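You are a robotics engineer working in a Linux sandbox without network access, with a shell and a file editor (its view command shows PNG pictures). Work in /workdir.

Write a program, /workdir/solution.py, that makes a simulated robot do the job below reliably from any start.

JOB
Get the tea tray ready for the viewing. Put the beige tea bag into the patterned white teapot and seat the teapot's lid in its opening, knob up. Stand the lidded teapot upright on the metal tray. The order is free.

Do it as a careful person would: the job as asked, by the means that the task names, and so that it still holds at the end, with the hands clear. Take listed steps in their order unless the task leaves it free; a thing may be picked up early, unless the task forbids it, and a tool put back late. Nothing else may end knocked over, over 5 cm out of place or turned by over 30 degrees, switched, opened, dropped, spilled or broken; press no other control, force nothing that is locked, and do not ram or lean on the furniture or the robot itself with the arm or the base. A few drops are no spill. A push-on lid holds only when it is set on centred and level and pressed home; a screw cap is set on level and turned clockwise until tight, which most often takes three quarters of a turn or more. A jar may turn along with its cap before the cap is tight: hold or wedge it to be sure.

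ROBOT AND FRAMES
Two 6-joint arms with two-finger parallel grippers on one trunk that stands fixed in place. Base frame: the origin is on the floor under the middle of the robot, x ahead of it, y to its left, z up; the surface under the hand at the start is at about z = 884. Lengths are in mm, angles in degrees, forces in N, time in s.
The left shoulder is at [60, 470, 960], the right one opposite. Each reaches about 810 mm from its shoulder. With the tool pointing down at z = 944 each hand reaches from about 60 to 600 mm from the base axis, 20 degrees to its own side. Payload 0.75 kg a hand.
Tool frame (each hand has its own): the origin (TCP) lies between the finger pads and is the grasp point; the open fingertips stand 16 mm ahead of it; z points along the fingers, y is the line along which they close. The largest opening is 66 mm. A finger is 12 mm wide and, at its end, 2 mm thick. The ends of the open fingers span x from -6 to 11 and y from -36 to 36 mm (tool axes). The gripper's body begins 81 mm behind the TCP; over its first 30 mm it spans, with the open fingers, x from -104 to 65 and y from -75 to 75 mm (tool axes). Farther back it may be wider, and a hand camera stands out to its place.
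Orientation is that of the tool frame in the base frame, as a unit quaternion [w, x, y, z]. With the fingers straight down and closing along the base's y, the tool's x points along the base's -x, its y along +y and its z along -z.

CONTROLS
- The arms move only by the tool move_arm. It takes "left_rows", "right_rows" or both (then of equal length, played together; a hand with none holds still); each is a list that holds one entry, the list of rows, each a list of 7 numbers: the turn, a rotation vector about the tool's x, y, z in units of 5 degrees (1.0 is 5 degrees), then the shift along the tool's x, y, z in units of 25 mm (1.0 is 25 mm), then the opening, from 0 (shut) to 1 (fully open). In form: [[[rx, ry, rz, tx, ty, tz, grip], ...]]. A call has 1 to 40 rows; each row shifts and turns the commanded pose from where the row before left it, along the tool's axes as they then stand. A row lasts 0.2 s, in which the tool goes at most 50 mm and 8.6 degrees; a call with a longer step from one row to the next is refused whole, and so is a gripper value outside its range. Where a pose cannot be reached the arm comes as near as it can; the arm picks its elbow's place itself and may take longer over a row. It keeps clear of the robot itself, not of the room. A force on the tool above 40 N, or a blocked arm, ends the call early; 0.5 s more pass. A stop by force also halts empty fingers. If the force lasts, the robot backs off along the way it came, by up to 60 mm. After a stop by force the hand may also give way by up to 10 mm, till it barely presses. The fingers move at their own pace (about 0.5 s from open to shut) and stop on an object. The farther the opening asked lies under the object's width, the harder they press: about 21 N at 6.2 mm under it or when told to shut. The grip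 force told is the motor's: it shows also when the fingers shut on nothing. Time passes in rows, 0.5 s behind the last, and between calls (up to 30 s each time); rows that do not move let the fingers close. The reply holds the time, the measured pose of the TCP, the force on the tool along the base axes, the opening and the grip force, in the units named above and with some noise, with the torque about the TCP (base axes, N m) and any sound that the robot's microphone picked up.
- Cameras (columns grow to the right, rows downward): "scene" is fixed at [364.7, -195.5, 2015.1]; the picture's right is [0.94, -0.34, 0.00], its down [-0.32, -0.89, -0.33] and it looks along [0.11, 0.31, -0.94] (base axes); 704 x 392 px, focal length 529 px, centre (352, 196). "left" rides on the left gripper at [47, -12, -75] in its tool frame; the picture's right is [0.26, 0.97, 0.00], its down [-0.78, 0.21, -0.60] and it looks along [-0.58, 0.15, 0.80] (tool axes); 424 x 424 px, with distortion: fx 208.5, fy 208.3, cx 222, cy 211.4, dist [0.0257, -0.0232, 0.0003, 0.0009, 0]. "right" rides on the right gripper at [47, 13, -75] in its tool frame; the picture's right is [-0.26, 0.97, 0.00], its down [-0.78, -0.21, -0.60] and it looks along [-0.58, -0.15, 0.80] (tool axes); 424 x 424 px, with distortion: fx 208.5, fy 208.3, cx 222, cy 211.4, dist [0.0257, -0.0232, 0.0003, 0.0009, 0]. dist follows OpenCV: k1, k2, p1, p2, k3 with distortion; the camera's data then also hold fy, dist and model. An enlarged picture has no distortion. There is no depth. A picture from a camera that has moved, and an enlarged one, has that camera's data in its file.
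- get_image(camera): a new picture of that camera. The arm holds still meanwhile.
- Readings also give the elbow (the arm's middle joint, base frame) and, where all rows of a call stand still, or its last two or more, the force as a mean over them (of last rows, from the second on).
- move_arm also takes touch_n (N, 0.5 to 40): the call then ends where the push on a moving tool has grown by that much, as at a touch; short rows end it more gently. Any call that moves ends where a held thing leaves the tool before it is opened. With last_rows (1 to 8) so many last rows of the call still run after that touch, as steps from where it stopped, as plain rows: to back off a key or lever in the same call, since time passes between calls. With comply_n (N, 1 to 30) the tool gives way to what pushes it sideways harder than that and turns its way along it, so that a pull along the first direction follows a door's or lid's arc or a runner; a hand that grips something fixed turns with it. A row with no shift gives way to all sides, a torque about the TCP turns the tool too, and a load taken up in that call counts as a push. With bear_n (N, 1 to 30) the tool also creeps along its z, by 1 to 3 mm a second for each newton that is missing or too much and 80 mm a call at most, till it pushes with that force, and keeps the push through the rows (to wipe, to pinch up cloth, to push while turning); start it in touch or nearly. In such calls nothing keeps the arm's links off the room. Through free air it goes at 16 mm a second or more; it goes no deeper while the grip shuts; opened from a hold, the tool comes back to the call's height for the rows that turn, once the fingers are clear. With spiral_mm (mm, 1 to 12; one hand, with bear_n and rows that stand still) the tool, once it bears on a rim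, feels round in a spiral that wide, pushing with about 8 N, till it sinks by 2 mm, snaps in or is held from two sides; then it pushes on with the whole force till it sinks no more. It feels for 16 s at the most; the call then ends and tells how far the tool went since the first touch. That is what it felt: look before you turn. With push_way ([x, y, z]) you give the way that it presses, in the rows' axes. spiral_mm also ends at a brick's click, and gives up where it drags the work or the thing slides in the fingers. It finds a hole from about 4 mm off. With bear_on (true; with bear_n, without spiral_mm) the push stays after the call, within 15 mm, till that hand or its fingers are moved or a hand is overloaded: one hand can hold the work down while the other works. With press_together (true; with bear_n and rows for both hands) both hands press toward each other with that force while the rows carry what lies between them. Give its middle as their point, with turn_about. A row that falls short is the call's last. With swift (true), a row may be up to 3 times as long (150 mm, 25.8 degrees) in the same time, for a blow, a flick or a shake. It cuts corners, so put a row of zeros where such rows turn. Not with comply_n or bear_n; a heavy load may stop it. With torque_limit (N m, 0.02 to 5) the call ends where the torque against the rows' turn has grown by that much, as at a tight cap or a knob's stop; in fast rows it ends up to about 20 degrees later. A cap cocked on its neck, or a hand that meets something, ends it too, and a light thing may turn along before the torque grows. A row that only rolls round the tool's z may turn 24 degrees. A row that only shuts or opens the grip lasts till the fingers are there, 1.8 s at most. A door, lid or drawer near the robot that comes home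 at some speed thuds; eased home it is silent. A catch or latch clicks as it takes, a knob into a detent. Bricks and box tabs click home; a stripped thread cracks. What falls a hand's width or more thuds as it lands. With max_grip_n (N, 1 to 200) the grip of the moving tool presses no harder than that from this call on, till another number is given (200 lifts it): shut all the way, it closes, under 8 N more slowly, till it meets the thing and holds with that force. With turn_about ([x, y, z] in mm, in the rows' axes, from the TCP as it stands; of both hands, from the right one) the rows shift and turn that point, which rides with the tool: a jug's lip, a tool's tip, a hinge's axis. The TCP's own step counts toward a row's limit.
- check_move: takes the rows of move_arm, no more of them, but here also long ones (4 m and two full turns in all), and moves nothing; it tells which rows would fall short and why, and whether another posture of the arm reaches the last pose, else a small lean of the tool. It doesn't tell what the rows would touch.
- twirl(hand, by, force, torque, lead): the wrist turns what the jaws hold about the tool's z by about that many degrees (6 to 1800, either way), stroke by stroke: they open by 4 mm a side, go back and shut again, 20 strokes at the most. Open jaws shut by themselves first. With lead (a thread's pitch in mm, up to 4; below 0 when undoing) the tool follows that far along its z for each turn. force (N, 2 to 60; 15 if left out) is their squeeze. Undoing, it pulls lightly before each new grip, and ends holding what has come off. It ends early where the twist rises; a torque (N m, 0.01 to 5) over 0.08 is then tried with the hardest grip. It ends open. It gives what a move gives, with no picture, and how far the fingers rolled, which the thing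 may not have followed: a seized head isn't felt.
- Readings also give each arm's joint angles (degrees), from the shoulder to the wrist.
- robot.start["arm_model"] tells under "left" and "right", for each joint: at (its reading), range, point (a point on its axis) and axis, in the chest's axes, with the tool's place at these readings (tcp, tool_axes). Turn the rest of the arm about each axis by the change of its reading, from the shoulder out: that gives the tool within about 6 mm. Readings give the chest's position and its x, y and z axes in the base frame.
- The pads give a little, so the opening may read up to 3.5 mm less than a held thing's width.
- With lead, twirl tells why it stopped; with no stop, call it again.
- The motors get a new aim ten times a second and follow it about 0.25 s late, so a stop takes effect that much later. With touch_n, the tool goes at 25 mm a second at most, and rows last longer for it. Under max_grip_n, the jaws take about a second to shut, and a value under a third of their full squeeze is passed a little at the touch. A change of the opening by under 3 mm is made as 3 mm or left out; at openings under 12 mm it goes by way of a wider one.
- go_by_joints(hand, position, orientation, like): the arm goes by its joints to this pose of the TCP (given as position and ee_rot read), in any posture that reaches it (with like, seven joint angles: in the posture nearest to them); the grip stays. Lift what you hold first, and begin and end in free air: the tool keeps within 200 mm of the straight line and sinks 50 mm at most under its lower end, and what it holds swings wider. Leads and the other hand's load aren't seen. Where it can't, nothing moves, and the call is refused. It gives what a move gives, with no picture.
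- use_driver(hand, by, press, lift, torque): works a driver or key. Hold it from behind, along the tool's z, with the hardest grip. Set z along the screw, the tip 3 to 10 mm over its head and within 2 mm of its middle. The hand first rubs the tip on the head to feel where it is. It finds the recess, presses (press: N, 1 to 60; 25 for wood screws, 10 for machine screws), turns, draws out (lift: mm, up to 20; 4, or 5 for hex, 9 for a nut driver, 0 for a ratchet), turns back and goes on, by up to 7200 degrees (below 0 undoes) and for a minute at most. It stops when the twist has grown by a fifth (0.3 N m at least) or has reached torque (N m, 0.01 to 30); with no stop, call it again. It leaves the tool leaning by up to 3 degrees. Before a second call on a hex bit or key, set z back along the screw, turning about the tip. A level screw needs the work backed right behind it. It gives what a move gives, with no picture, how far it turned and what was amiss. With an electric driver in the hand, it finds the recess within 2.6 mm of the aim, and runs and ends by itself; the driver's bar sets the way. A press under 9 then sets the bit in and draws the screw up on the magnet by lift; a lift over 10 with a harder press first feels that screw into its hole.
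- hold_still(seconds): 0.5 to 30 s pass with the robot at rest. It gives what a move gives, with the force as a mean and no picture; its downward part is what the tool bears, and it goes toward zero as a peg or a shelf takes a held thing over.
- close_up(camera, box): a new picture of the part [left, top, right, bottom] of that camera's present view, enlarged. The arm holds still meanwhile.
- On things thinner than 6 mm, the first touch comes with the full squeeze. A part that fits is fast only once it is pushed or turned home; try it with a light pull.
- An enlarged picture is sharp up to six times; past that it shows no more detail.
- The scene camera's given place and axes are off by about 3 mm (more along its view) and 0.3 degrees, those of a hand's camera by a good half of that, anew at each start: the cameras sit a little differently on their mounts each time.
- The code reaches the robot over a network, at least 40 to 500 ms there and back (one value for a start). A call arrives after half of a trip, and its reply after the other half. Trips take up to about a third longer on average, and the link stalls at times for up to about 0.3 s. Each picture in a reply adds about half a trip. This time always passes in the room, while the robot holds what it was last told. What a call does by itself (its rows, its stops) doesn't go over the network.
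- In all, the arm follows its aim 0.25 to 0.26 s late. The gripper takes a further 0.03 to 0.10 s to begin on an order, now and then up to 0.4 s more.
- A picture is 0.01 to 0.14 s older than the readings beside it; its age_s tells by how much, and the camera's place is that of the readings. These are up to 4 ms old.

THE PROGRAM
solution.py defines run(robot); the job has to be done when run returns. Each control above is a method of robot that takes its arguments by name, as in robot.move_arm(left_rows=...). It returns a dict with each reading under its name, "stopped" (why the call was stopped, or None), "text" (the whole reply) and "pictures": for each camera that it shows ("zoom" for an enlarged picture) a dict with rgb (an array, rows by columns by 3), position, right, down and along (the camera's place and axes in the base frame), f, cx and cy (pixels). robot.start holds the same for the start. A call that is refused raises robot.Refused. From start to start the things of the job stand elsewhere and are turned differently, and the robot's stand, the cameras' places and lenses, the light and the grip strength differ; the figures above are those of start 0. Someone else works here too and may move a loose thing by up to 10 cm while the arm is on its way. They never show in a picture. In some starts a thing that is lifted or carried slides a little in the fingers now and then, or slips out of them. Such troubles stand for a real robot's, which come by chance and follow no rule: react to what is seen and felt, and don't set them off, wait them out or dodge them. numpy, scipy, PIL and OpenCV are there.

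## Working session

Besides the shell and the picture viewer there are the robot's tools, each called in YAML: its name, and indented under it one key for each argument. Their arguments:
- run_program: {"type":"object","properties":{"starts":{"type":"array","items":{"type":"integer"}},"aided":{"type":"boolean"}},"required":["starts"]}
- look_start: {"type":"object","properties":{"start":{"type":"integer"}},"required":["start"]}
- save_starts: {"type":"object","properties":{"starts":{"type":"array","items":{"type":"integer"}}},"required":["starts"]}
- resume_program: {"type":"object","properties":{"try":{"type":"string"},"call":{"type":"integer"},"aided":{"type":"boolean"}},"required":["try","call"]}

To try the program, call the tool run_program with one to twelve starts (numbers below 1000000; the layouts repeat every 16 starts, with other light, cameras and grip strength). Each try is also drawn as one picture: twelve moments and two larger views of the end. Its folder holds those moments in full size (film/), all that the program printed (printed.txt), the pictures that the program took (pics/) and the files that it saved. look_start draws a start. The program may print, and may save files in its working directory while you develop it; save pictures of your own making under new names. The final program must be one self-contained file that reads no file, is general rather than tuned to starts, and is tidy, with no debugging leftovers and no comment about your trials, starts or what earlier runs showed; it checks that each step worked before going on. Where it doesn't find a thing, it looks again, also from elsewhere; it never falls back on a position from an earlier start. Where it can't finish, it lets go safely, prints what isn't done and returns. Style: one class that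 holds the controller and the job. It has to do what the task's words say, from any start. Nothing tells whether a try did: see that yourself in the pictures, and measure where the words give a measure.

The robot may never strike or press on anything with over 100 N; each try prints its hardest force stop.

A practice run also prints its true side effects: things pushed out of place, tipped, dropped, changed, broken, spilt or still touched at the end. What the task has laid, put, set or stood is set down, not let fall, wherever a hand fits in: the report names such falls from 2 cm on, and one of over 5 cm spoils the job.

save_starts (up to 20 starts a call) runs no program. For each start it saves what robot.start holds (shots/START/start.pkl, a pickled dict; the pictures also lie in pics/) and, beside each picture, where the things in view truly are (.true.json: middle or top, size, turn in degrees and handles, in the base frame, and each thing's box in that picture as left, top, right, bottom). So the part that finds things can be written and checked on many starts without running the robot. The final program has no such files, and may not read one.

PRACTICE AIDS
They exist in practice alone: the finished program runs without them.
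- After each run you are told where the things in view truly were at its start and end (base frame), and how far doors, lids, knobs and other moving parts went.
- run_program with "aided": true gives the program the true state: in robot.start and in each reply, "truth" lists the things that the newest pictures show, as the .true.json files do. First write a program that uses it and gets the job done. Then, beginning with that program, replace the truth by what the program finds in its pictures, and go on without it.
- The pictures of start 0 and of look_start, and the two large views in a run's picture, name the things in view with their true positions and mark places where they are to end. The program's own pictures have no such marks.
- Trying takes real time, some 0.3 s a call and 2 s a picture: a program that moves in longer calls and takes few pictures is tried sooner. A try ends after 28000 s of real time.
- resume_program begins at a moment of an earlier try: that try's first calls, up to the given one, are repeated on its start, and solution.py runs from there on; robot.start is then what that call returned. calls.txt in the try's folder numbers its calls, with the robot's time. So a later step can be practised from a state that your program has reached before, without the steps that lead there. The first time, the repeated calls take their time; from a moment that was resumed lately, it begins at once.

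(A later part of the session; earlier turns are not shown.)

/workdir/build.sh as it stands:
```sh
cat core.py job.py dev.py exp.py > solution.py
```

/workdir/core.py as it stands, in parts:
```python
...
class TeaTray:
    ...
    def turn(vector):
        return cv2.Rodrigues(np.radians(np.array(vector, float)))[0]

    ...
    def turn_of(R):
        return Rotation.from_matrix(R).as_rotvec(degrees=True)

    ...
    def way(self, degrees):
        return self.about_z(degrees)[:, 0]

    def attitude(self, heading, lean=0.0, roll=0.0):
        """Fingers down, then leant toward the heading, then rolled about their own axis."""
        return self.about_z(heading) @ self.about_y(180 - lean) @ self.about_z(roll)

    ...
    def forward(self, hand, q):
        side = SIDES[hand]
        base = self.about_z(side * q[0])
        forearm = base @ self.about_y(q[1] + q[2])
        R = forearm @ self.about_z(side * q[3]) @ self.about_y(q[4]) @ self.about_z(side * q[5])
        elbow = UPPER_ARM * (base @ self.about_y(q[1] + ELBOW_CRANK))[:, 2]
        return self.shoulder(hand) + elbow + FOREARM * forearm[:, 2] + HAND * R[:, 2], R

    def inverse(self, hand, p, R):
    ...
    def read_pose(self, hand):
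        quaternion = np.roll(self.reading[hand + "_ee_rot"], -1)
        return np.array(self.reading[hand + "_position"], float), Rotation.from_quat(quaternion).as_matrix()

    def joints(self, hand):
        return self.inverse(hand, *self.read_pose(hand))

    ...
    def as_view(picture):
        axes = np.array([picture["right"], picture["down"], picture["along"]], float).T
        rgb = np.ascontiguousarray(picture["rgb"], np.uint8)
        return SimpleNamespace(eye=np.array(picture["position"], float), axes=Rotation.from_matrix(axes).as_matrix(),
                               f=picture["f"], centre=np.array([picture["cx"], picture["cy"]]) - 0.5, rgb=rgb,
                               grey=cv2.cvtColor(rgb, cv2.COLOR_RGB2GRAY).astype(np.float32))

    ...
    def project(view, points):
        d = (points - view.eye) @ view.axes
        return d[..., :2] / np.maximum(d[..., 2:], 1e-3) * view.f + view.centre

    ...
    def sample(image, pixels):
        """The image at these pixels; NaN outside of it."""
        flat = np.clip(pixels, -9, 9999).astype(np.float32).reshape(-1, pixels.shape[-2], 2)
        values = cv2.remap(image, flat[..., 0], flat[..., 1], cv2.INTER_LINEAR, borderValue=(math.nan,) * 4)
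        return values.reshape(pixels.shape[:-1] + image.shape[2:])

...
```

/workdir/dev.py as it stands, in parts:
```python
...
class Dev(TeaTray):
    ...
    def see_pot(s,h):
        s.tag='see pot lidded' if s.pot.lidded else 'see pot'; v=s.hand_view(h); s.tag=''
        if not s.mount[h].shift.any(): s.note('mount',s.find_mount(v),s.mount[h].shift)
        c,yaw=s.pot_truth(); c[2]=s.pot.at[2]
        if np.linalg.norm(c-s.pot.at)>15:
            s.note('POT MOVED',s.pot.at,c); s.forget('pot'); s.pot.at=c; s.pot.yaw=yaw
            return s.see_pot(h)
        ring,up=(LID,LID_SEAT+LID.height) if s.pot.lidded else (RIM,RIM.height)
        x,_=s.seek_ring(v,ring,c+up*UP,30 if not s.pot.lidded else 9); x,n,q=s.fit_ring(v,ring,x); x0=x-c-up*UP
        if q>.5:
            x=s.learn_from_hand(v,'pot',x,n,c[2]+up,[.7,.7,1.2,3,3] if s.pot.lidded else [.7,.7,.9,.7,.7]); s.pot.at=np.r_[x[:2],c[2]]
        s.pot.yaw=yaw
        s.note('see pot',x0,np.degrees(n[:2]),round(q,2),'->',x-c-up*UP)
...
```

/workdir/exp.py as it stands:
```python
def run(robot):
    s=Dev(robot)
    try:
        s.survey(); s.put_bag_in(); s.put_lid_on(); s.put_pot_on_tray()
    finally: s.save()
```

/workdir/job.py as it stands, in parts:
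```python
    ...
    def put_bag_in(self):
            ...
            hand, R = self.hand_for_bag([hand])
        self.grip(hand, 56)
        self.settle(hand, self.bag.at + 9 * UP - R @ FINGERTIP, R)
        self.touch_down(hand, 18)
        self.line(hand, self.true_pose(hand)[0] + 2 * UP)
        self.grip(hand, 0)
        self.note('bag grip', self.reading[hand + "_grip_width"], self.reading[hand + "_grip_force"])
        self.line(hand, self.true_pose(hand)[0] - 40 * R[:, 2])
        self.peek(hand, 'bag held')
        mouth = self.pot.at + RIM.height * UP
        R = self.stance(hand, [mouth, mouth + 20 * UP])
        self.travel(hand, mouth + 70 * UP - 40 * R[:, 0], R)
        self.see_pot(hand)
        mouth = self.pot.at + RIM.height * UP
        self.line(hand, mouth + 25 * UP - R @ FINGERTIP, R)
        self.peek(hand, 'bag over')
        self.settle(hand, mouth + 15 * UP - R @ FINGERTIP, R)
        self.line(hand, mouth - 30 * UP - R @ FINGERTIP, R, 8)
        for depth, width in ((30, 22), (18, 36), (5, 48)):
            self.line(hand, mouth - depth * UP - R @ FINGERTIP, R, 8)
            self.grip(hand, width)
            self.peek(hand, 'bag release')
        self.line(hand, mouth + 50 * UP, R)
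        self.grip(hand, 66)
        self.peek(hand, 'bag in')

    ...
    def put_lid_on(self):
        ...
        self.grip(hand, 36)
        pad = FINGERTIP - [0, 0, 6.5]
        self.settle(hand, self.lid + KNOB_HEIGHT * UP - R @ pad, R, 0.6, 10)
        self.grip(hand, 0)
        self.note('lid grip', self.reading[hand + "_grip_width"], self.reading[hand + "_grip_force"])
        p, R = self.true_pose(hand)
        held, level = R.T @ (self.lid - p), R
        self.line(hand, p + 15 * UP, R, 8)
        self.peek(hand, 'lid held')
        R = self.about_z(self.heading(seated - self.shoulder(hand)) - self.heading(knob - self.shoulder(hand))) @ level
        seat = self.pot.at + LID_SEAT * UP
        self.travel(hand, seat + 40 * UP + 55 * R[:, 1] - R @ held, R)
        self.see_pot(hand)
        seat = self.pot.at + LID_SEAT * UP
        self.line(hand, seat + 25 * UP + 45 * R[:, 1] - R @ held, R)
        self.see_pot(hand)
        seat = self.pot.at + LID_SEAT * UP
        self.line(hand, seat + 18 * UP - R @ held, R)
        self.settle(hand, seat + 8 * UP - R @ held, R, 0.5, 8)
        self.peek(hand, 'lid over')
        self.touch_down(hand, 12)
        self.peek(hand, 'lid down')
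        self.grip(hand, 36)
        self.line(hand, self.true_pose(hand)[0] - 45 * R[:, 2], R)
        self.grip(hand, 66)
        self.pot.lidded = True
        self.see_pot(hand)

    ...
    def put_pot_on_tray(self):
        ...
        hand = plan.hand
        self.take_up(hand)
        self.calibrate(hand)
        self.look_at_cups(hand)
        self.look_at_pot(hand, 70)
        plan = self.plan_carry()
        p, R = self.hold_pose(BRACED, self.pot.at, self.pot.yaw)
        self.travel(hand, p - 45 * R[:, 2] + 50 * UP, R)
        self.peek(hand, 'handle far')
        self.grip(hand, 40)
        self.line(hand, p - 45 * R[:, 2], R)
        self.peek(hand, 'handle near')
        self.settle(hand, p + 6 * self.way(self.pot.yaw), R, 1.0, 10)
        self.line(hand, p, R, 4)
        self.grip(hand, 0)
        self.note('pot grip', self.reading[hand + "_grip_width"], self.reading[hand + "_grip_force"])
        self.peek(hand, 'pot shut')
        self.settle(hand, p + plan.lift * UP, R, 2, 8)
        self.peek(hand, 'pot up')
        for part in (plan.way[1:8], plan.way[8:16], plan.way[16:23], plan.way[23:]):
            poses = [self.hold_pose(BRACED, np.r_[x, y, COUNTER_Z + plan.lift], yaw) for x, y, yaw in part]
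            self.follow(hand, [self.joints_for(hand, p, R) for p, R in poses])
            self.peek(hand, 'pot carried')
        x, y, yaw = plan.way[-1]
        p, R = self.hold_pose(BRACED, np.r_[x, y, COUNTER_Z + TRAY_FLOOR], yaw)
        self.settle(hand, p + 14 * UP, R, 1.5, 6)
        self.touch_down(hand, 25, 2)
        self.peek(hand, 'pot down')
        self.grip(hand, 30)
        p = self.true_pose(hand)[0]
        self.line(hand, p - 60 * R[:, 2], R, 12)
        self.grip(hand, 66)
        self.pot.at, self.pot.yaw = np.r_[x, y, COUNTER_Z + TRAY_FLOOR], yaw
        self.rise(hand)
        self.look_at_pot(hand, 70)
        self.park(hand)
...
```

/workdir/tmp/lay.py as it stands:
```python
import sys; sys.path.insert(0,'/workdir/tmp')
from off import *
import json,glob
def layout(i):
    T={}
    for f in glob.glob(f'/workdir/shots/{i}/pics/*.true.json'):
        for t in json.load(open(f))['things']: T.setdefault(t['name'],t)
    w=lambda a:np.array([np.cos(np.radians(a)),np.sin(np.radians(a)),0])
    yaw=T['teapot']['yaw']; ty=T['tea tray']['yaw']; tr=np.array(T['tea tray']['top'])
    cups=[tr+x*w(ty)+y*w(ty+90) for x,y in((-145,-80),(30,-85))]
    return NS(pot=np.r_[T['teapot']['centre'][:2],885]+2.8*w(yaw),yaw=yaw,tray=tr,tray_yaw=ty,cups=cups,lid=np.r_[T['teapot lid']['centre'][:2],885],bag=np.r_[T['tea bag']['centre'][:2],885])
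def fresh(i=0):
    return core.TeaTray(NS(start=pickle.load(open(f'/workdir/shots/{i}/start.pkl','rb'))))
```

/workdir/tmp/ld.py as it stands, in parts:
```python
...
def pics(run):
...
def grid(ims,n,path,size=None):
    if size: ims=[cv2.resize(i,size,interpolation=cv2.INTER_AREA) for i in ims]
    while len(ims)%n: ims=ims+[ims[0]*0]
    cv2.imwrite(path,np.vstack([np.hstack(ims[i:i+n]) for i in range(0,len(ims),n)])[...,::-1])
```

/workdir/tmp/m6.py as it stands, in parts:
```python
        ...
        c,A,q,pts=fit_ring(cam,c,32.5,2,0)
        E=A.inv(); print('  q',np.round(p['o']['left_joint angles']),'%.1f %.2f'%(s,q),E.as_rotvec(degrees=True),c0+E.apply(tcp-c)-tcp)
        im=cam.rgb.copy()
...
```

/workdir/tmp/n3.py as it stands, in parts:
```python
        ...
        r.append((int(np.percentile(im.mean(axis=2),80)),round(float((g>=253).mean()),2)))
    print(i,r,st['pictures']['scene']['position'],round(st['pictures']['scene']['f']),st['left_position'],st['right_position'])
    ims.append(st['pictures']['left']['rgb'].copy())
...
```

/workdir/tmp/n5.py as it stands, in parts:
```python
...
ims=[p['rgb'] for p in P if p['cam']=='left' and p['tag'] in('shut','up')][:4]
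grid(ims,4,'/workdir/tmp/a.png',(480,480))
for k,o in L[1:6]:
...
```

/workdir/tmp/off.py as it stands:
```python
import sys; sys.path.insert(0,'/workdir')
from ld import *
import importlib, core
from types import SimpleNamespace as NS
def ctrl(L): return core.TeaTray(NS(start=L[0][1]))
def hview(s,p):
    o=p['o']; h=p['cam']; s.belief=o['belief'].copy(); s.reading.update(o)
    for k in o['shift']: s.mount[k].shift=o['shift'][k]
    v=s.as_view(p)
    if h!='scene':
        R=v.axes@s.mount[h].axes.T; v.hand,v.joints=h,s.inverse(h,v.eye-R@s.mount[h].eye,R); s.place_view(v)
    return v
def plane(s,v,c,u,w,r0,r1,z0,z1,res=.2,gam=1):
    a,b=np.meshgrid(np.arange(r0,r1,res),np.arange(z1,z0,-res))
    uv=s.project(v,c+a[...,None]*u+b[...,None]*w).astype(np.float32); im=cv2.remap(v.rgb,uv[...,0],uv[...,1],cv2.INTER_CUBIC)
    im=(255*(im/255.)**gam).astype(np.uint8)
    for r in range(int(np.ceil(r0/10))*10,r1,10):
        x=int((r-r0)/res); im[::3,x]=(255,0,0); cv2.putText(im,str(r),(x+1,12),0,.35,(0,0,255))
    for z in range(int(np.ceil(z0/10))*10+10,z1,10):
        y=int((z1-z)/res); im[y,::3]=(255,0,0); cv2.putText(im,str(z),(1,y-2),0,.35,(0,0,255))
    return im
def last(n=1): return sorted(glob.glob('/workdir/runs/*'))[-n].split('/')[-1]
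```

View /workdir/runs/010_start4/film.png

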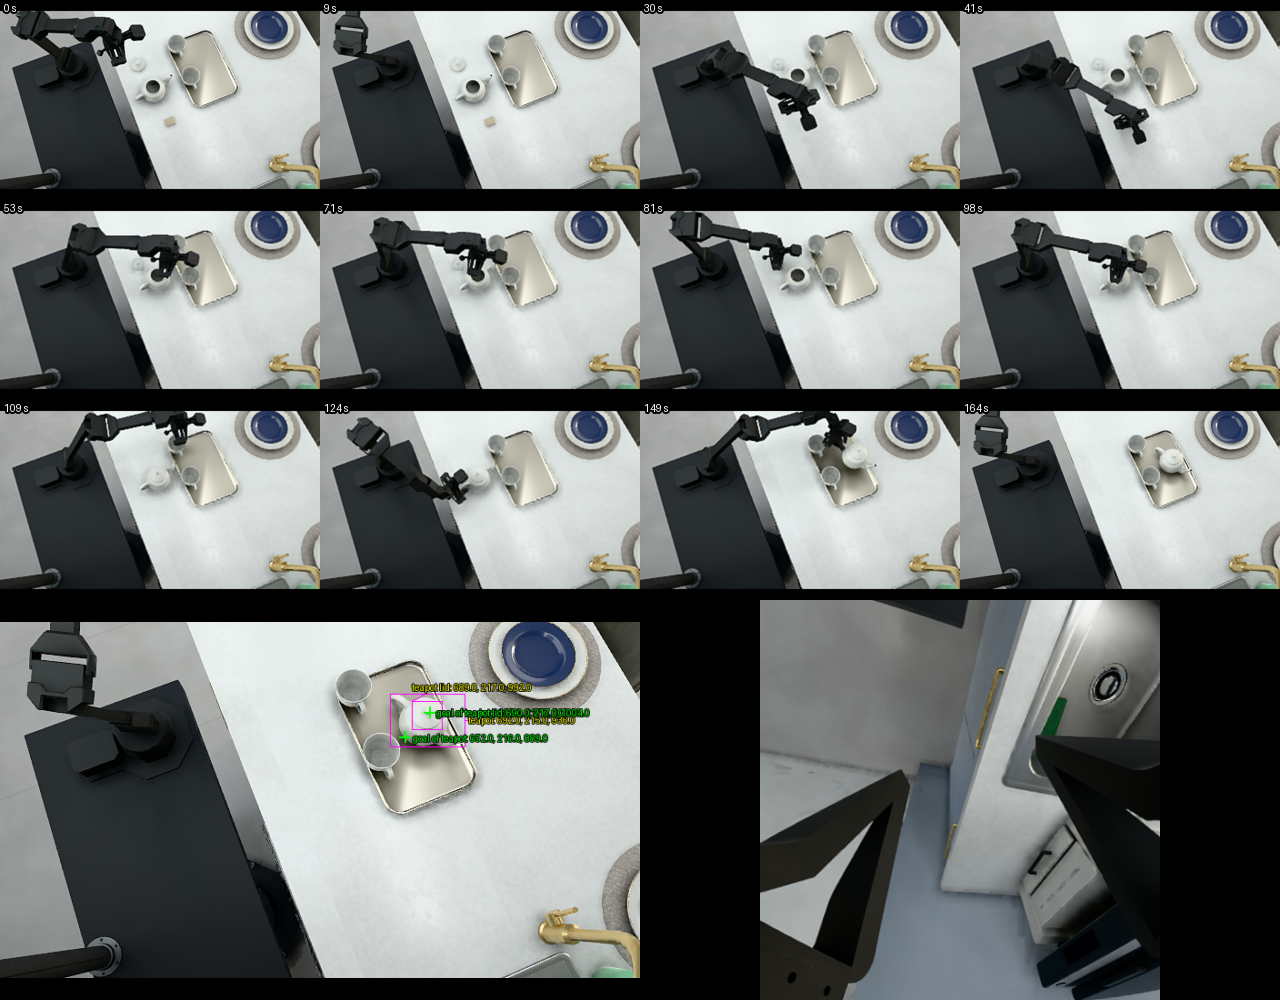

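```bash
cd /workdir && cat > tmp/n7.py <<'EOF'
from lay import *
L,P=pics('010_start4')
for i in (128,131,134,137,140,143,144,145,146,147,150,151):
    k,o=L[i]
    if k=='move': print(i,o['left_position'],o['left_force'],o['left_ft_torque'],o['left_joint angles'],o.get('stopped'), [l for l in o['text'].split('\n') if 'sound' in l or 'heard' in l], len(o['args']['left_rows'][0]))
print(L[143][1]['text'][:1500])
print([k for k in L[150][1]]); print(L[150][1]['text'][-600:])
tags=['bag held','bag over','bag release','bag in','lid held','see pot','lid over','lid down','see pot lidded','see cup','handle far','handle near','pot shut','pot up','pot down']
ims=[]
for t in tags:
    c=[p for p in P if p['tag']==t and p['cam']=='left']; im=(c[-1] if t=='see pot' else c[0])['rgb'].copy(); cv2.putText(im,t,(5,20),0,.7,(255,0,0),2); ims.append(im)
grid(ims,5,'/workdir/tmp/a.png',(390,390))
EOF
cd tmp && python n7.py
```

```text
128 [354.2, 221.6, 1034.0] [1.7, -1.8, -11.6] [-0.2, 0.39, -0.02] [58.5, -5.2, 0.0, 110.2, -41.7, 65.9, 87.5] None [] 2
131 [417.8, 237.9, 1038.3] [-10.5, 7.7, -6.6] [0.39, 0.4, 0.17] [43.6, -6.6, 0.0, 111.2, -33.3, 45.9, 58.2] None [] 7
134 [497.8, 252.3, 1034.3] [-14.2, 6.3, -9.8] [-0.03, -0.12, -0.05] [26.8, 1.4, 0.0, 102.8, -1.5, 34.8, 5.0] None [] 8
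137 [569.6, 265.8, 1033.4] [-17.6, 3.8, -9.2] [0.18, -0.12, 0.1] [16.0, 14.4, 0.0, 85.4, 23.2, 44.6, -34.7] None [] 7
140 [663.9, 274.9, 1034.5] [-33.1, 3.9, -11.9] [0.36, -0.16, 0.19] [8.7, 43.4, 0.0, 37.0, 31.8, 74.1, -52.3] None [] 8
143 [663.8, 276.2, 994.5] [-30.2, 4.6, -9.8] [0.02, -0.14, 0.14] [8.7, 44.0, 0.0, 43.1, 32.4, 70.3, -54.6] stopped in row 7 (left hand): the force on the tool passed its limit at 40 N (the readings are from after the stop); the commanded pose is now the measured one [] 17
144 [664.5, 276.5, 992.9] [14.3, -2.0, 3.6] [0.38, 0.44, -0.18] [8.7, 44.0, 0.0, 43.3, 32.3, 70.0, -54.9] None [] 1
145 [664.0, 276.7, 990.2] [11.6, -1.9, 3.7] [0.22, 0.51, -0.21] [8.6, 44.1, 0.0, 43.7, 32.3, 69.8, -55.1] None [] 1
146 [663.8, 276.5, 988.9] [-6.1, 0.7, -2.4] [0.42, 0.16, 0.02] [8.6, 44.1, 0.0, 43.9, 32.4, 69.8, -55.2] None [] 1
147 [664.3, 276.5, 988.9] [1.3, -0.9, -4.4] [0.09, 0.16, -0.05] [8.6, 44.1, 0.0, 43.9, 32.4, 69.6, -54.8] None [] 1
150 [664.2, 275.2, 985.9] [15.9, -2.0, -1.0] [0.15, 0.23, -0.21] [8.7, 44.1, 0.0, 44.7, 33.0, 68.9, -55.2] None [] 3
151 [646.8, 311.8, 1030.1] [23.8, -3.2, 1.2] [0.09, -0.25, 0.21] [4.9, 36.4, 0.0, 50.4, 34.5, 71.2, -58.8] None [] 7
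t: 146.1
left_position: [663.8, 276.2, 994.5]
left_ee_rot: [0.28, 0.459, 0.823, -0.181]
left_force: [-30.2, 4.6, -9.8]
left_ft_torque: [0.02, -0.14, 0.14]
left_grip_width: 6.7
left_grip_force: 28.3
left_joint angles: [8.7, 44.0, 0.0, 43.1, 32.4, 70.3, -54.6]
left_elbow: [308.0, 431.9, 1134.1]
right_position: [180.3, -680.8, 1166.5]
right_ee_rot: [-0.001, 0.502, 0.865, 0.006]
right_force: [0.3, 0.6, 0.3]
right_ft_torque: [0.0, 0.02, -0.01]
right_grip_width: 66.1
right_grip_force: 0.1
right_joint angles: [-60.7, -18.3, 0.0, 88.2, 0.6, 110.5, -0.2]
right_elbow: [42.0, -437.0, 1264.2]
left joints allow a turn about the tool's z of: [120.0, -230.0]
chest position: [0.2, -0.1, 960.0]
chest axes: [[1.0, 0.0, -0.0001], [0.0, 1.0, 0.0], [0.0001, 0.0, 1.0]]
stops so far: 1, the hardest at 40 N
stopped in row 7 (left hand): the force on the tool passed its limit at 40 N (the readings are from after the stop); the commanded pose is now the measured one
['stopped', 'text', 't', 'left_position', 'left_ee_rot', 'left_force', 'left_mean force', 'left_ft_torque', 'left_grip_width', 'left_grip_force', 'left_joint angles', 'left_elbow', 'right_position', 'right_ee_rot', 'right_force', 'right_mean force', 'right_ft_torque', 'right_grip_width', 'right_grip_force', 'right_joint angles', 'right_elbow', "left joints allow a turn about the tool's z of", 'chest position', 'chest axes', 'stops so far', 'truth', 'pictures', 'tag', 'cam', 'args', 'belief', 'shift', 'T']
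1, 0.0, 44.7, 33.0, 68.9, -55.2]
left_elbow: [309.1, 432.1, 1134.1]
right_position: [180.3, -680.8, 1166.5]
right_ee_rot: [-0.001, 0.502, 0.865, 0.006]
right_force: [-0.6, 0.7, -0.1]
right_mean force: [-0.07, 0.13, -0.07]
right_ft_torque: [0.0, 0.02, 0.0]
right_grip_width: 66.1
right_grip_force: 0.2
right_joint angles: [-60.7, -18.3, 0.0, 88.2, 0.6, 110.5, -0.2]
right_elbow: [42.0, -437.0, 1264.2]
left joints allow a turn about the tool's z of: [120.0, -230.0]
chest position: [0.1, -0.1, 960.0]
chest axes: [[1.0, 0.0, 0.0], [0.0, 1.0, 0.0], [0.0, 0.0, 1.0]]
stops so far: 1, the hardest at 40 N
```

View /workdir/tmp/a.png

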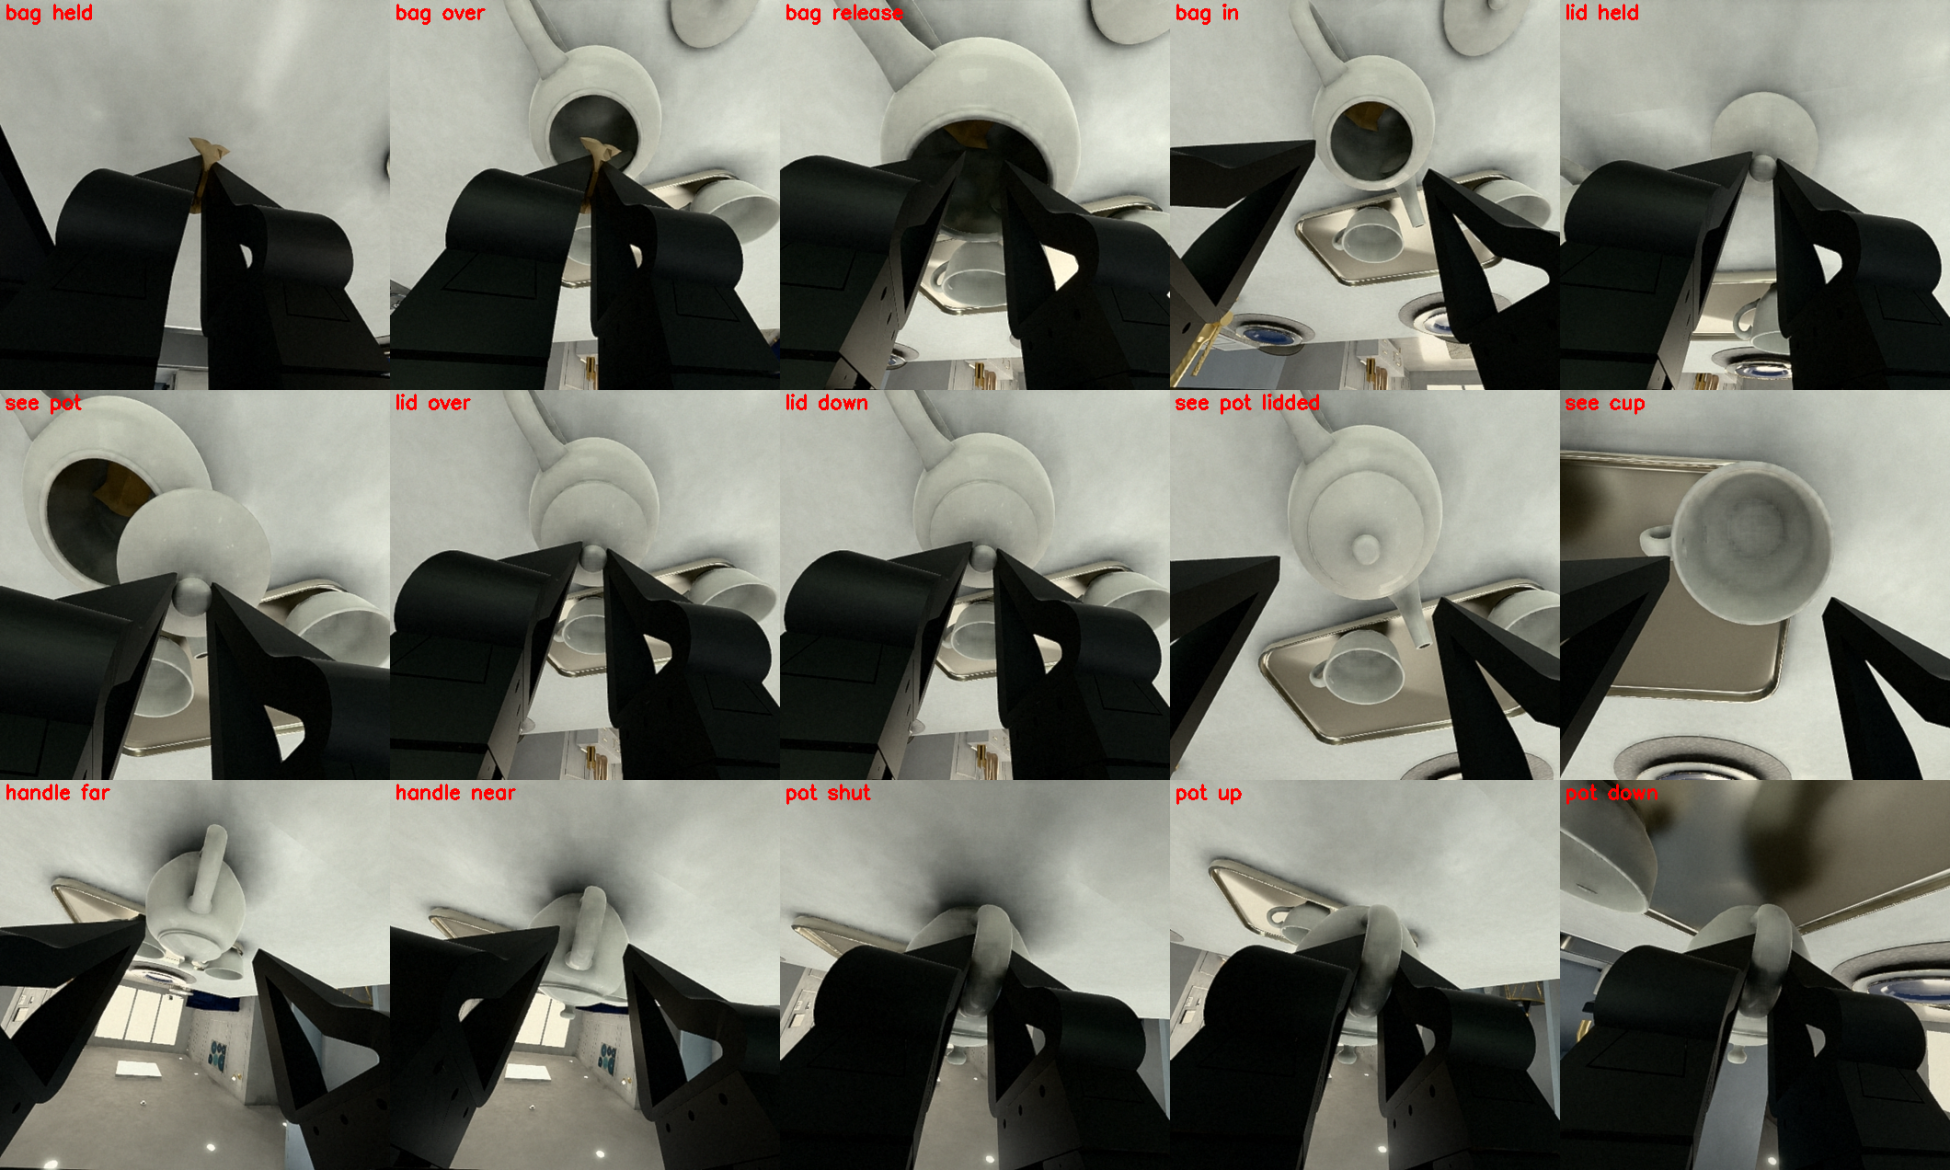

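```bash
cd /workdir && cat > tmp/n8.py <<'EOF'
from lay import *
import sys
from scipy.spatial.transform import Rotation as Ro
run=sys.argv[1]; h='left'
L,P=pics(run); s=ctrl(L)
p,R=s.read_pose(h); R=s.attitude(0); p=p+[0,0,2]; q0=s.joints(h)
rows=[]
for i,(k,o) in enumerate(L[1:],1):
    if k!='move' or h+'_rows' not in o['args']: continue
    for r in o['args'][h+'_rows'][0]:
        p=p+R@np.array(r[3:6])*25; R=R@s.turn(np.array(r[:3])*5)
    s.reading.update(o); q=s.joints(h)
    if o['stopped']: p,R=s.read_pose(h)
    off=s.inverse(h,p,R)-q
    pp,RR=s.forward(h,q); J=np.zeros((6,6))
    for j in range(6):
        a,b=s.forward(h,q+np.eye(6)[j]*.01); J[:3,j]=(a-pp)/1000/np.radians(.01); J[3:,j]=s.turn_of(b@RR.T)/.01
    tau=J.T@np.r_[o[h+'_force'],o[h+'_ft_torque']]
    rows.append(np.r_[i,q[1:3],q-q0,off,tau]); q0=q
A=np.array(rows)
for r in A[::1]:
    if 20<r[0]<40 or 82<r[0]<99 or r[0]>126: print(int(r[0]),r[1:3].round(),'dq',r[3:9][[0,1,2,4]],'off',r[9:15][[0,1,2,4]],'tau',r[15:][[0,1,2,4]])
for j in range(6):
    m=A[:,0]<140; c=np.polyfit(A[m,9+j],A[m,15+j],1); print(j,c,np.std(np.polyval(c,A[m,9+j])-A[m,15+j]))
EOF
cd tmp && python n8.py 010_start4
```

```text
21 [45. 40.] dq [-0.23  0.07 -0.07 -0.47] off [-0.38  0.2  -1.65  0.14] tau [0.33 3.75 6.38 5.05]
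23 [45. 48.] dq [ 0.01  0.07  7.44 -6.51] off [ 0.1  -1.68 -0.23 -0.39] tau [-0.45 -2.64 -6.14 -4.77]
25 [45. 48.] dq [ 0.02 -0.06  0.36 -0.32] off [ 0.08 -1.62 -0.6  -0.07] tau [-0.18 -1.48 -5.51 -4.76]
26 [45. 48.] dq [ 0.34  0.09  0.13 -0.98] off [ 0.08 -0.1  -0.57 -0.37] tau [-0.43 -1.02  0.29  1.07]
27 [45. 48.] dq [ 0.01  0.02 -0.01 -0.61] off [ 0.07  0.08 -0.49 -0.09] tau [-0.35 -2.81 -2.35 -0.7 ]
28 [45. 49.] dq [ 0.02 -0.06  0.69 -0.05] off [-0.06  0.32 -1.09  0.63] tau [ 0.15 -2.31 -1.92 -0.65]
29 [45. 48.] dq [-0.02  0.3  -1.22  0.73] off [-0.31  0.28 -1.4   0.24] tau [0.3  2.84 6.58 5.28]
30 [45. 48.] dq [-0.13  0.08  0.22 -0.37] off [-0.21 -0.39 -0.06 -0.22] tau [ 0.29 -3.18 -3.34 -1.53]
31 [45. 48.] dq [ 0.15 -0.04  0.45 -0.13] off [ 0.12 -1.31 -0.06 -0.15] tau [-0.24 -2.39 -5.08 -3.84]
32 [46. 48.] dq [ 0.02  0.1   0.09 -0.22] off [ 0.1  -1.11  0.07 -0.19] tau [-0.47 -2.33 -3.37 -2.02]
33 [45. 49.] dq [ 0.07 -0.02  0.1  -0.03] off [-0.16 -1.39  0.33 -0.47] tau [-0.07  1.95  2.71  1.55]
34 [45. 49.] dq [-0.16 -0.04  0.46 -0.42] off [-0.28 -1.36  0.17 -0.38] tau [ 0.39 -2.84 -4.88 -3.29]
35 [45. 49.] dq [ 0.15  0.05  0.33 -0.53] off [ 0.01 -0.61 -0.07 -0.08] tau [-0.27 -1.08 -0.45  0.23]
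36 [45. 50.] dq [-0.11 -0.07  0.44 -0.42] off [-0.31  0.16 -0.4   0.25] tau [ 0.65 -2.22  1.32  2.38]
37 [46. 49.] dq [-0.01  0.25 -0.5   0.42] off [ 0.01  0.13 -0.85  0.3 ] tau [-0.41 -0.94  0.65  1.35]
38 [46. 48.] dq [-0.04  0.16 -0.82  0.89] off [ 0.05 -0.51 -0.38 -0.26] tau [0.2  3.06 6.61 4.99]
39 [46. 49.] dq [ 0.05 -0.17  0.37 -0.51] off [-0.   -0.34 -0.75  0.25] tau [0.24 0.34 3.67 3.43]
83 [14. 79.] dq [-0.13 -0.4   2.23 -2.66] off [-0.19 -1.88 -0.02 -0.22] tau [ 0.12 -0.27 -5.21 -3.63]
84 [14. 79.] dq [ 0.04  0.09 -0.42  0.51] off [ 0.07 -0.41 -0.7   0.12] tau [0.32 1.99 5.13 2.66]
85 [14. 79.] dq [0.01 0.03 0.2  0.02] off [ 0.03 -0.27  0.24 -0.38] tau [ 0.22 -1.89 -2.69 -0.83]
86 [14. 79.] dq [-0.02  0.05  0.31 -0.44] off [-0.06 -0.19 -0.03 -0.04] tau [-0.45 -2.   -2.72 -0.79]
87 [14. 79.] dq [-0.04 -0.05 -0.48  0.69] off [ 0.08 -0.05 -0.72  0.01] tau [0.3  2.05 5.34 2.83]
88 [14. 79.] dq [ 0.14  0.06  0.09 -0.34] off [ 0.13  0.04  0.29 -0.39] tau [-0.23 -2.66 -2.14 -0.15]
90 [14. 79.] dq [-0.02  0.02  0.22 -0.13] off [ 0.15  0.04  0.33 -0.54] tau [-0.43 -2.12 -2.   -0.16]
91 [14. 79.] dq [-0.02  0.17  0.01 -0.18] off [ 0.18 -0.11  0.59 -0.76] tau [-0.51 -2.25 -1.92 -0.03]
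92 [14. 80.] dq [ 0.02 -0.01  1.04 -1.  ] off [ 0.2  -1.34  0.05 -0.22] tau [ 0.09 -0.92 -4.83 -2.98]
93 [14. 80.] dq [ 0.02 -0.04  0.21 -0.17] off [ 0.2  -1.56  0.2  -0.51] tau [-0.2  -0.91 -4.65 -2.8 ]
94 [14. 80.] dq [ 0.07  0.    0.08 -0.08] off [ 0.09 -1.53  0.41 -0.86] tau [-0.4  -0.54 -4.56 -2.96]
95 [14. 81.] dq [-0.28 -0.01  0.46 -0.73] off [-0.02 -1.43  0.21 -0.56] tau [ 0.37 -0.76 -4.42 -2.72]
96 [14. 81.] dq [ 0.28 -0.02  0.16 -0.3 ] off [ 0.27 -0.81  0.23 -0.37] tau [-0.45 -3.18 -6.45 -3.01]
127 [ -5. 111.] dq [ 0.18 -7.11 -9.93 13.2 ] off [ 0.25 -1.83 -1.19  0.4 ] tau [ 0.32  4.82  3.77 -0.53]
128 [ -5. 110.] dq [ 0.35 -0.17 -0.94  0.99] off [-0.01 -1.89 -0.9  -0.33] tau [ 0.13  4.45  3.34 -0.37]
131 [ -7. 111.] dq [-14.94  -1.44   1.03 -20.01] off [-0.2   0.13 -1.   -0.83] tau [-0.49  2.31  6.09  3.11]
134 [  1. 103.] dq [-16.87   8.03  -8.43 -11.17] off [ 0.04 -0.13 -0.94 -0.54] tau [0.38 3.52 7.5  3.5 ]
137 [14. 85.] dq [-10.74  13.03 -17.43   9.91] off [-0.13 -0.1  -1.35 -0.02] tau [1.56 3.64 7.38 3.81]
140 [43. 37.] dq [ -7.34  29.06 -48.39  29.48] off [-0.12 -0.45 -1.02 -0.07] tau [3.91 4.87 7.79 6.87]
143 [44. 43.] dq [-0.06  0.59  5.94 -3.64] off [0. 0. 0. 0.] tau [2.94 4.95 7.81 6.12]
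144 [44. 44.] dq [ 0.01 -0.09  0.49 -0.59] off [-0.01 -0.21 -0.04  0.24] tau [-1.38 -1.29 -2.91 -2.4 ]
145 [44. 44.] dq [-0.   -0.11  0.68 -0.38] off [-0.05  0.19 -0.4   0.58] tau [-0.89 -1.43 -2.56 -1.85]
146 [44. 44.] dq [-0.03  0.3  -0.33  0.37] off [-0.02 -0.01  0.14  0.1 ] tau [0.74 1.55 2.01 1.49]
147 [44. 44.] dq [ 0.02 -0.11  0.24 -0.37] off [ 0.03 -1.37  0.64 -0.21] tau [0.34 2.97 1.62 0.22]
150 [44. 45.] dq [ 0.03 -0.14  0.99 -0.86] off [ 0.   -1.23 -0.35  0.65] tau [-1.68  1.29 -1.76 -2.59]
151 [36. 51.] dq [-3.77 -7.52  5.57  2.53] off [-0.09 -1.69  0.22  0.38] tau [-2.1   0.72 -3.96 -4.82]
152 [36. 52.] dq [-0.11 -0.55  0.94 -0.44] off [ 0.03 -1.14 -0.72  0.82] tau [-2.08  1.08 -3.15 -3.84]
153 [37. 37.] dq [  0.03   1.   -14.79   9.82] off [ 0.04  2.82 -4.19  2.42] tau [3.8  2.36 5.84 6.08]
154 [32. 56.] dq [ 17.74  -4.66  19.13 -28.57] off [-0.17  1.12 -0.76  0.46] tau [-0.56  2.23  6.09  4.62]
156 [34. 45.] dq [  0.02   1.63 -11.33   9.65] off [-0.21  1.34 -1.42  1.36] tau [-0.39  3.66  7.07  5.32]
157 [-19.  89.] dq [-84.13 -52.4   44.19  48.25] off [ 2.56 -0.26 -1.96  1.56] tau [ 0.38  0.09 -4.15 -2.95]
0 [-0.78  0.09] 0.41935607491891863
1 [-0.37 -0.02] 2.1474748389715614
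2 [-4.76 -1.92] 3.0708550936904206
3 [-0.65  0.09] 0.3440007818512019
4 [2.31 0.24] 2.6602802618587065
5 [-0.08  0.  ] 0.04067478968576168
```

```bash
cd /workdir
cat > tmp/n9.py <<'EOF'
from lay import *
ims=[]
for i in range(16):
    s=fresh(i); acc=None
    v=s.as_view(s.robot.start['pictures']['scene'])
    X,Y=np.meshgrid(np.arange(1100,100,-3.),np.arange(800,-700,-3.),indexing='ij')
    im=np.nan_to_num(s.sample(v.rgb.astype(np.float32),s.project(v,np.stack([X,Y,0*X+885],-1)))).astype(np.uint8)
    for x in range(200,1100,200): im[int((1100-x)/3),::4]=(255,0,0); cv2.putText(im,str(x),(0,int((1100-x)/3)),0,.4,(255,0,0))
    for y in range(-600,800,200): im[::4,int((800-y)/3)]=(255,0,0); cv2.putText(im,str(y),(int((800-y)/3),10),0,.4,(255,0,0))
    cv2.putText(im,str(i),(30,40),0,.9,(0,255,0),2); ims.append(im)
grid(ims,4,'/workdir/tmp/a.png')
EOF
cd tmp && python n9.py
```

```text
(no output)
```

View /workdir/tmp/a.png

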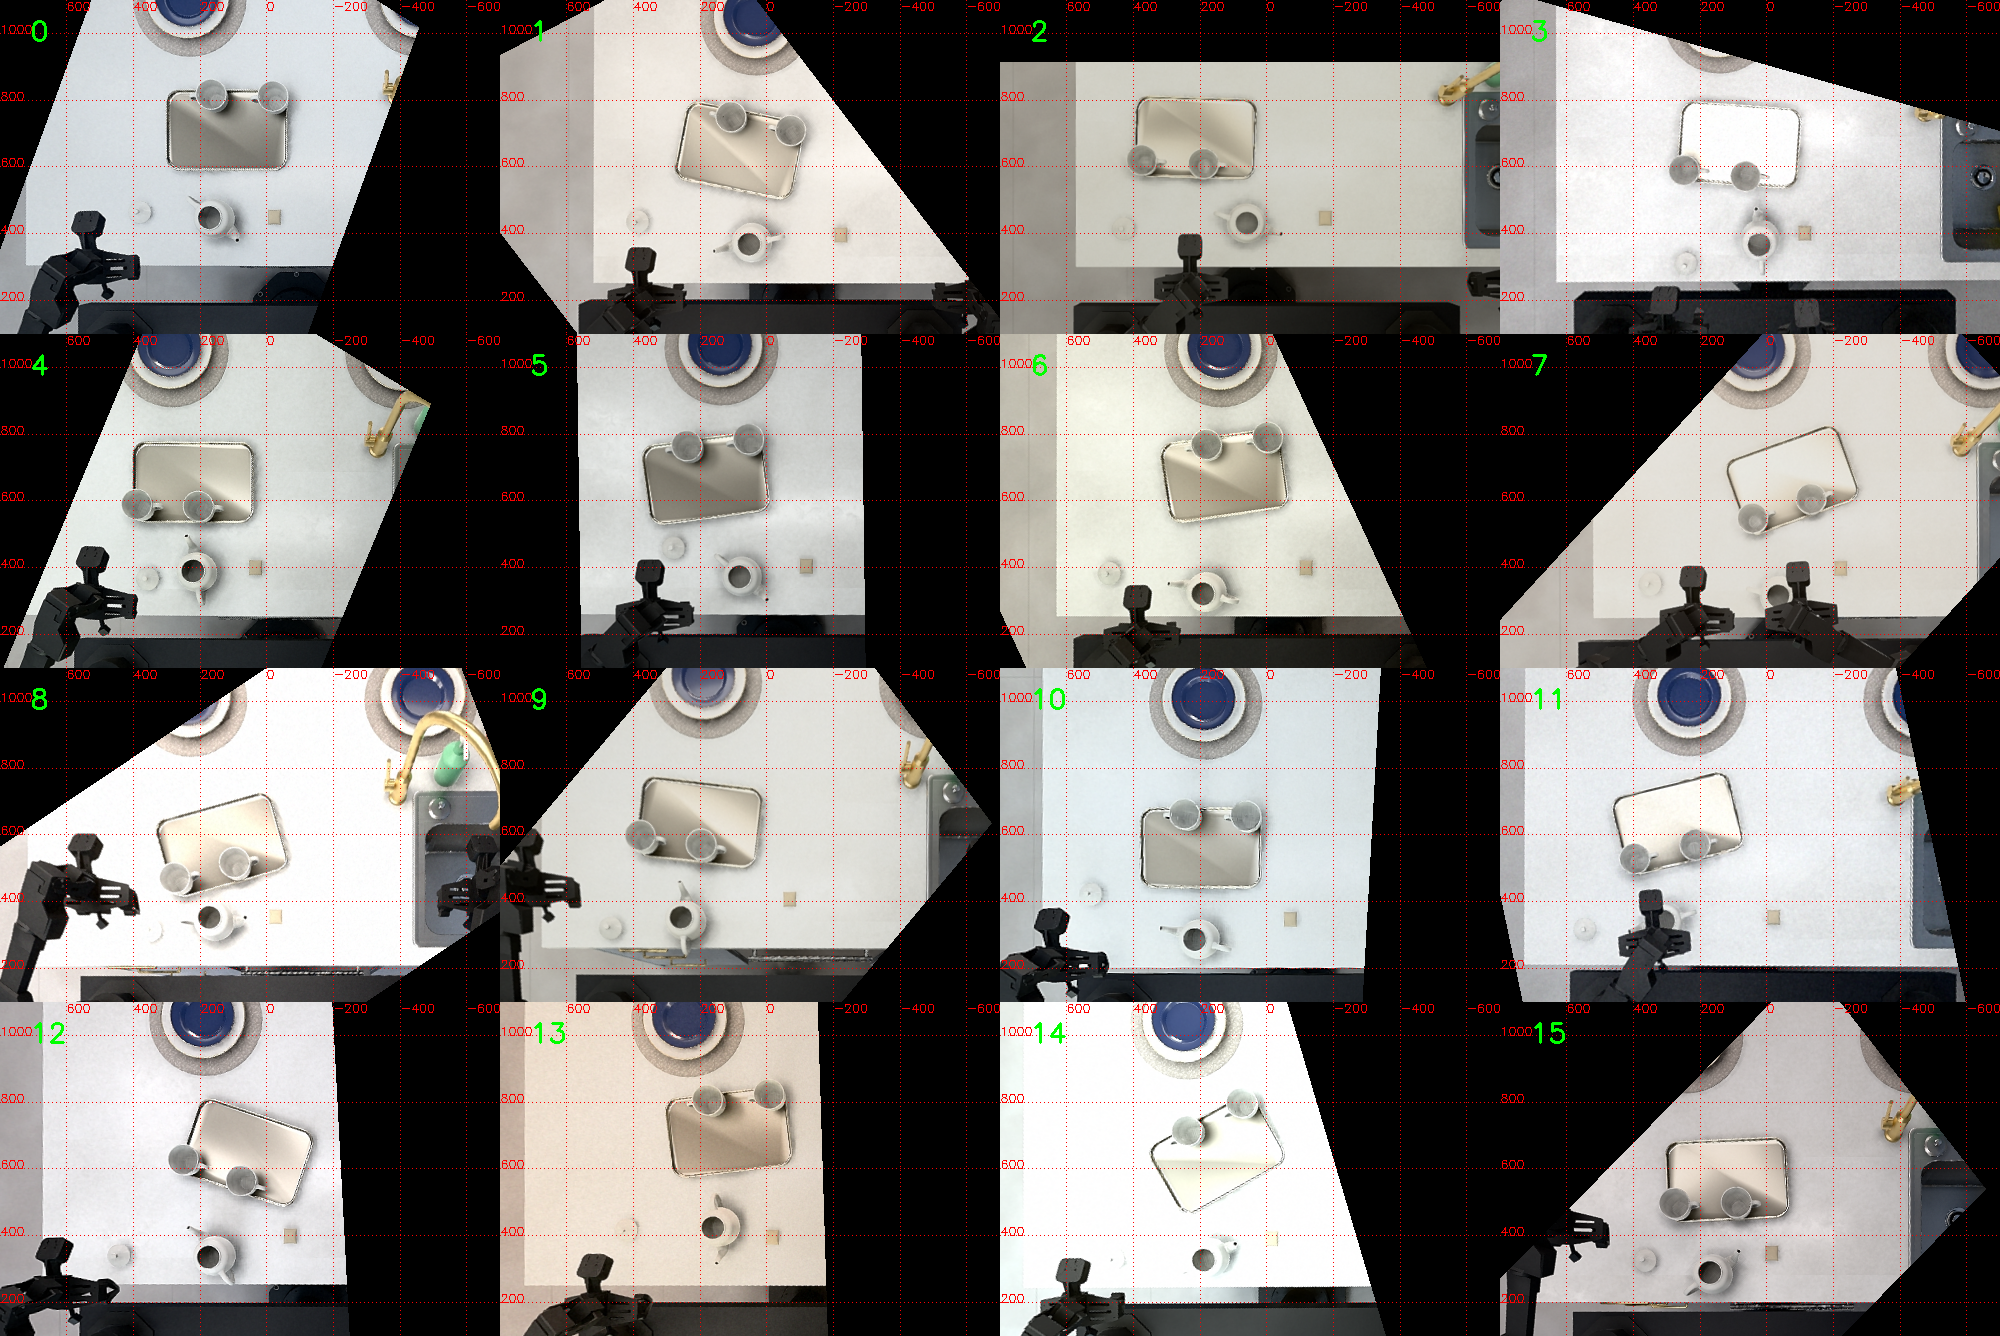

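```bash
cd /workdir && cat > tmp/n10.py <<'EOF'
from lay import *
# spout side view geometry from existing hand pictures
L,P=pics('010_start4'); s=ctrl(L)
ims=[]
for run in('008_start8','007_start8','004_start13','004_start0'):
    L,P=pics(run); s=ctrl(L)
    for p in P:
        if p['cam']=='scene' or 'full' in p['tag']: continue
        T=[t for t in p['o'].get('truth',[]) if t['name']=='teapot']
        if not T or T[0]['tilt']>1: continue
        t=T[0]; c=np.r_[t['centre'][:2],885]+2.8*s.way(t['yaw'])
        if 'belief' not in p['o']: continue
        v=hview(s,p); d=v.eye-c-[0,0,60]; side=abs(d@s.way(t['yaw']+90))/np.linalg.norm(d)
        print(run,p['tag'],round(side,2),round(np.linalg.norm(d)))
L,P=pics('010_start4'); s=ctrl(L)
for p in P:
    T=p['o']['T']; t=T['teapot']; c=np.r_[t['centre'][:2],t['centre'][2]-47]+2.8*s.way(t['yaw'])
    v=hview(s,p); d=v.eye-c-[0,0,60]; side=abs(d@s.way(t['yaw']+90))/np.linalg.norm(d)
    if side>.45 and p['cam']!='scene':
        print(p['tag'],round(side,2),round(np.linalg.norm(d)))
        ims.append(plane(s,v,c,s.way(t['yaw']),np.array([0,0,1.]),-115,115,-10,130,.3))
grid(ims[:6],2,'/workdir/tmp/a.png')
EOF
cd tmp && python n10.py
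```

```text
008_start8  0.26 210
008_start8  0.06 164
008_start8  0.08 169
008_start8  0.29 163
008_start8 shut 0.06 149
008_start8 shut 0.08 157
008_start8 up 0.07 175
008_start8 shut 0.05 163
008_start8 shut 0.05 144
007_start8  0.26 210
007_start8  0.06 172
007_start8  0.27 161
007_start8 side 0.92 154
007_start8 shut 0.07 158
007_start8 shut 0.05 157
007_start8 shut 0.04 162
see bag 0.81 184
see bag 0.88 169
bag held 0.85 179
see lid 0.7 205
see lid 0.79 183
lid held 0.82 174
see cup 0.49 210
see pot lidded 0.53 174
```

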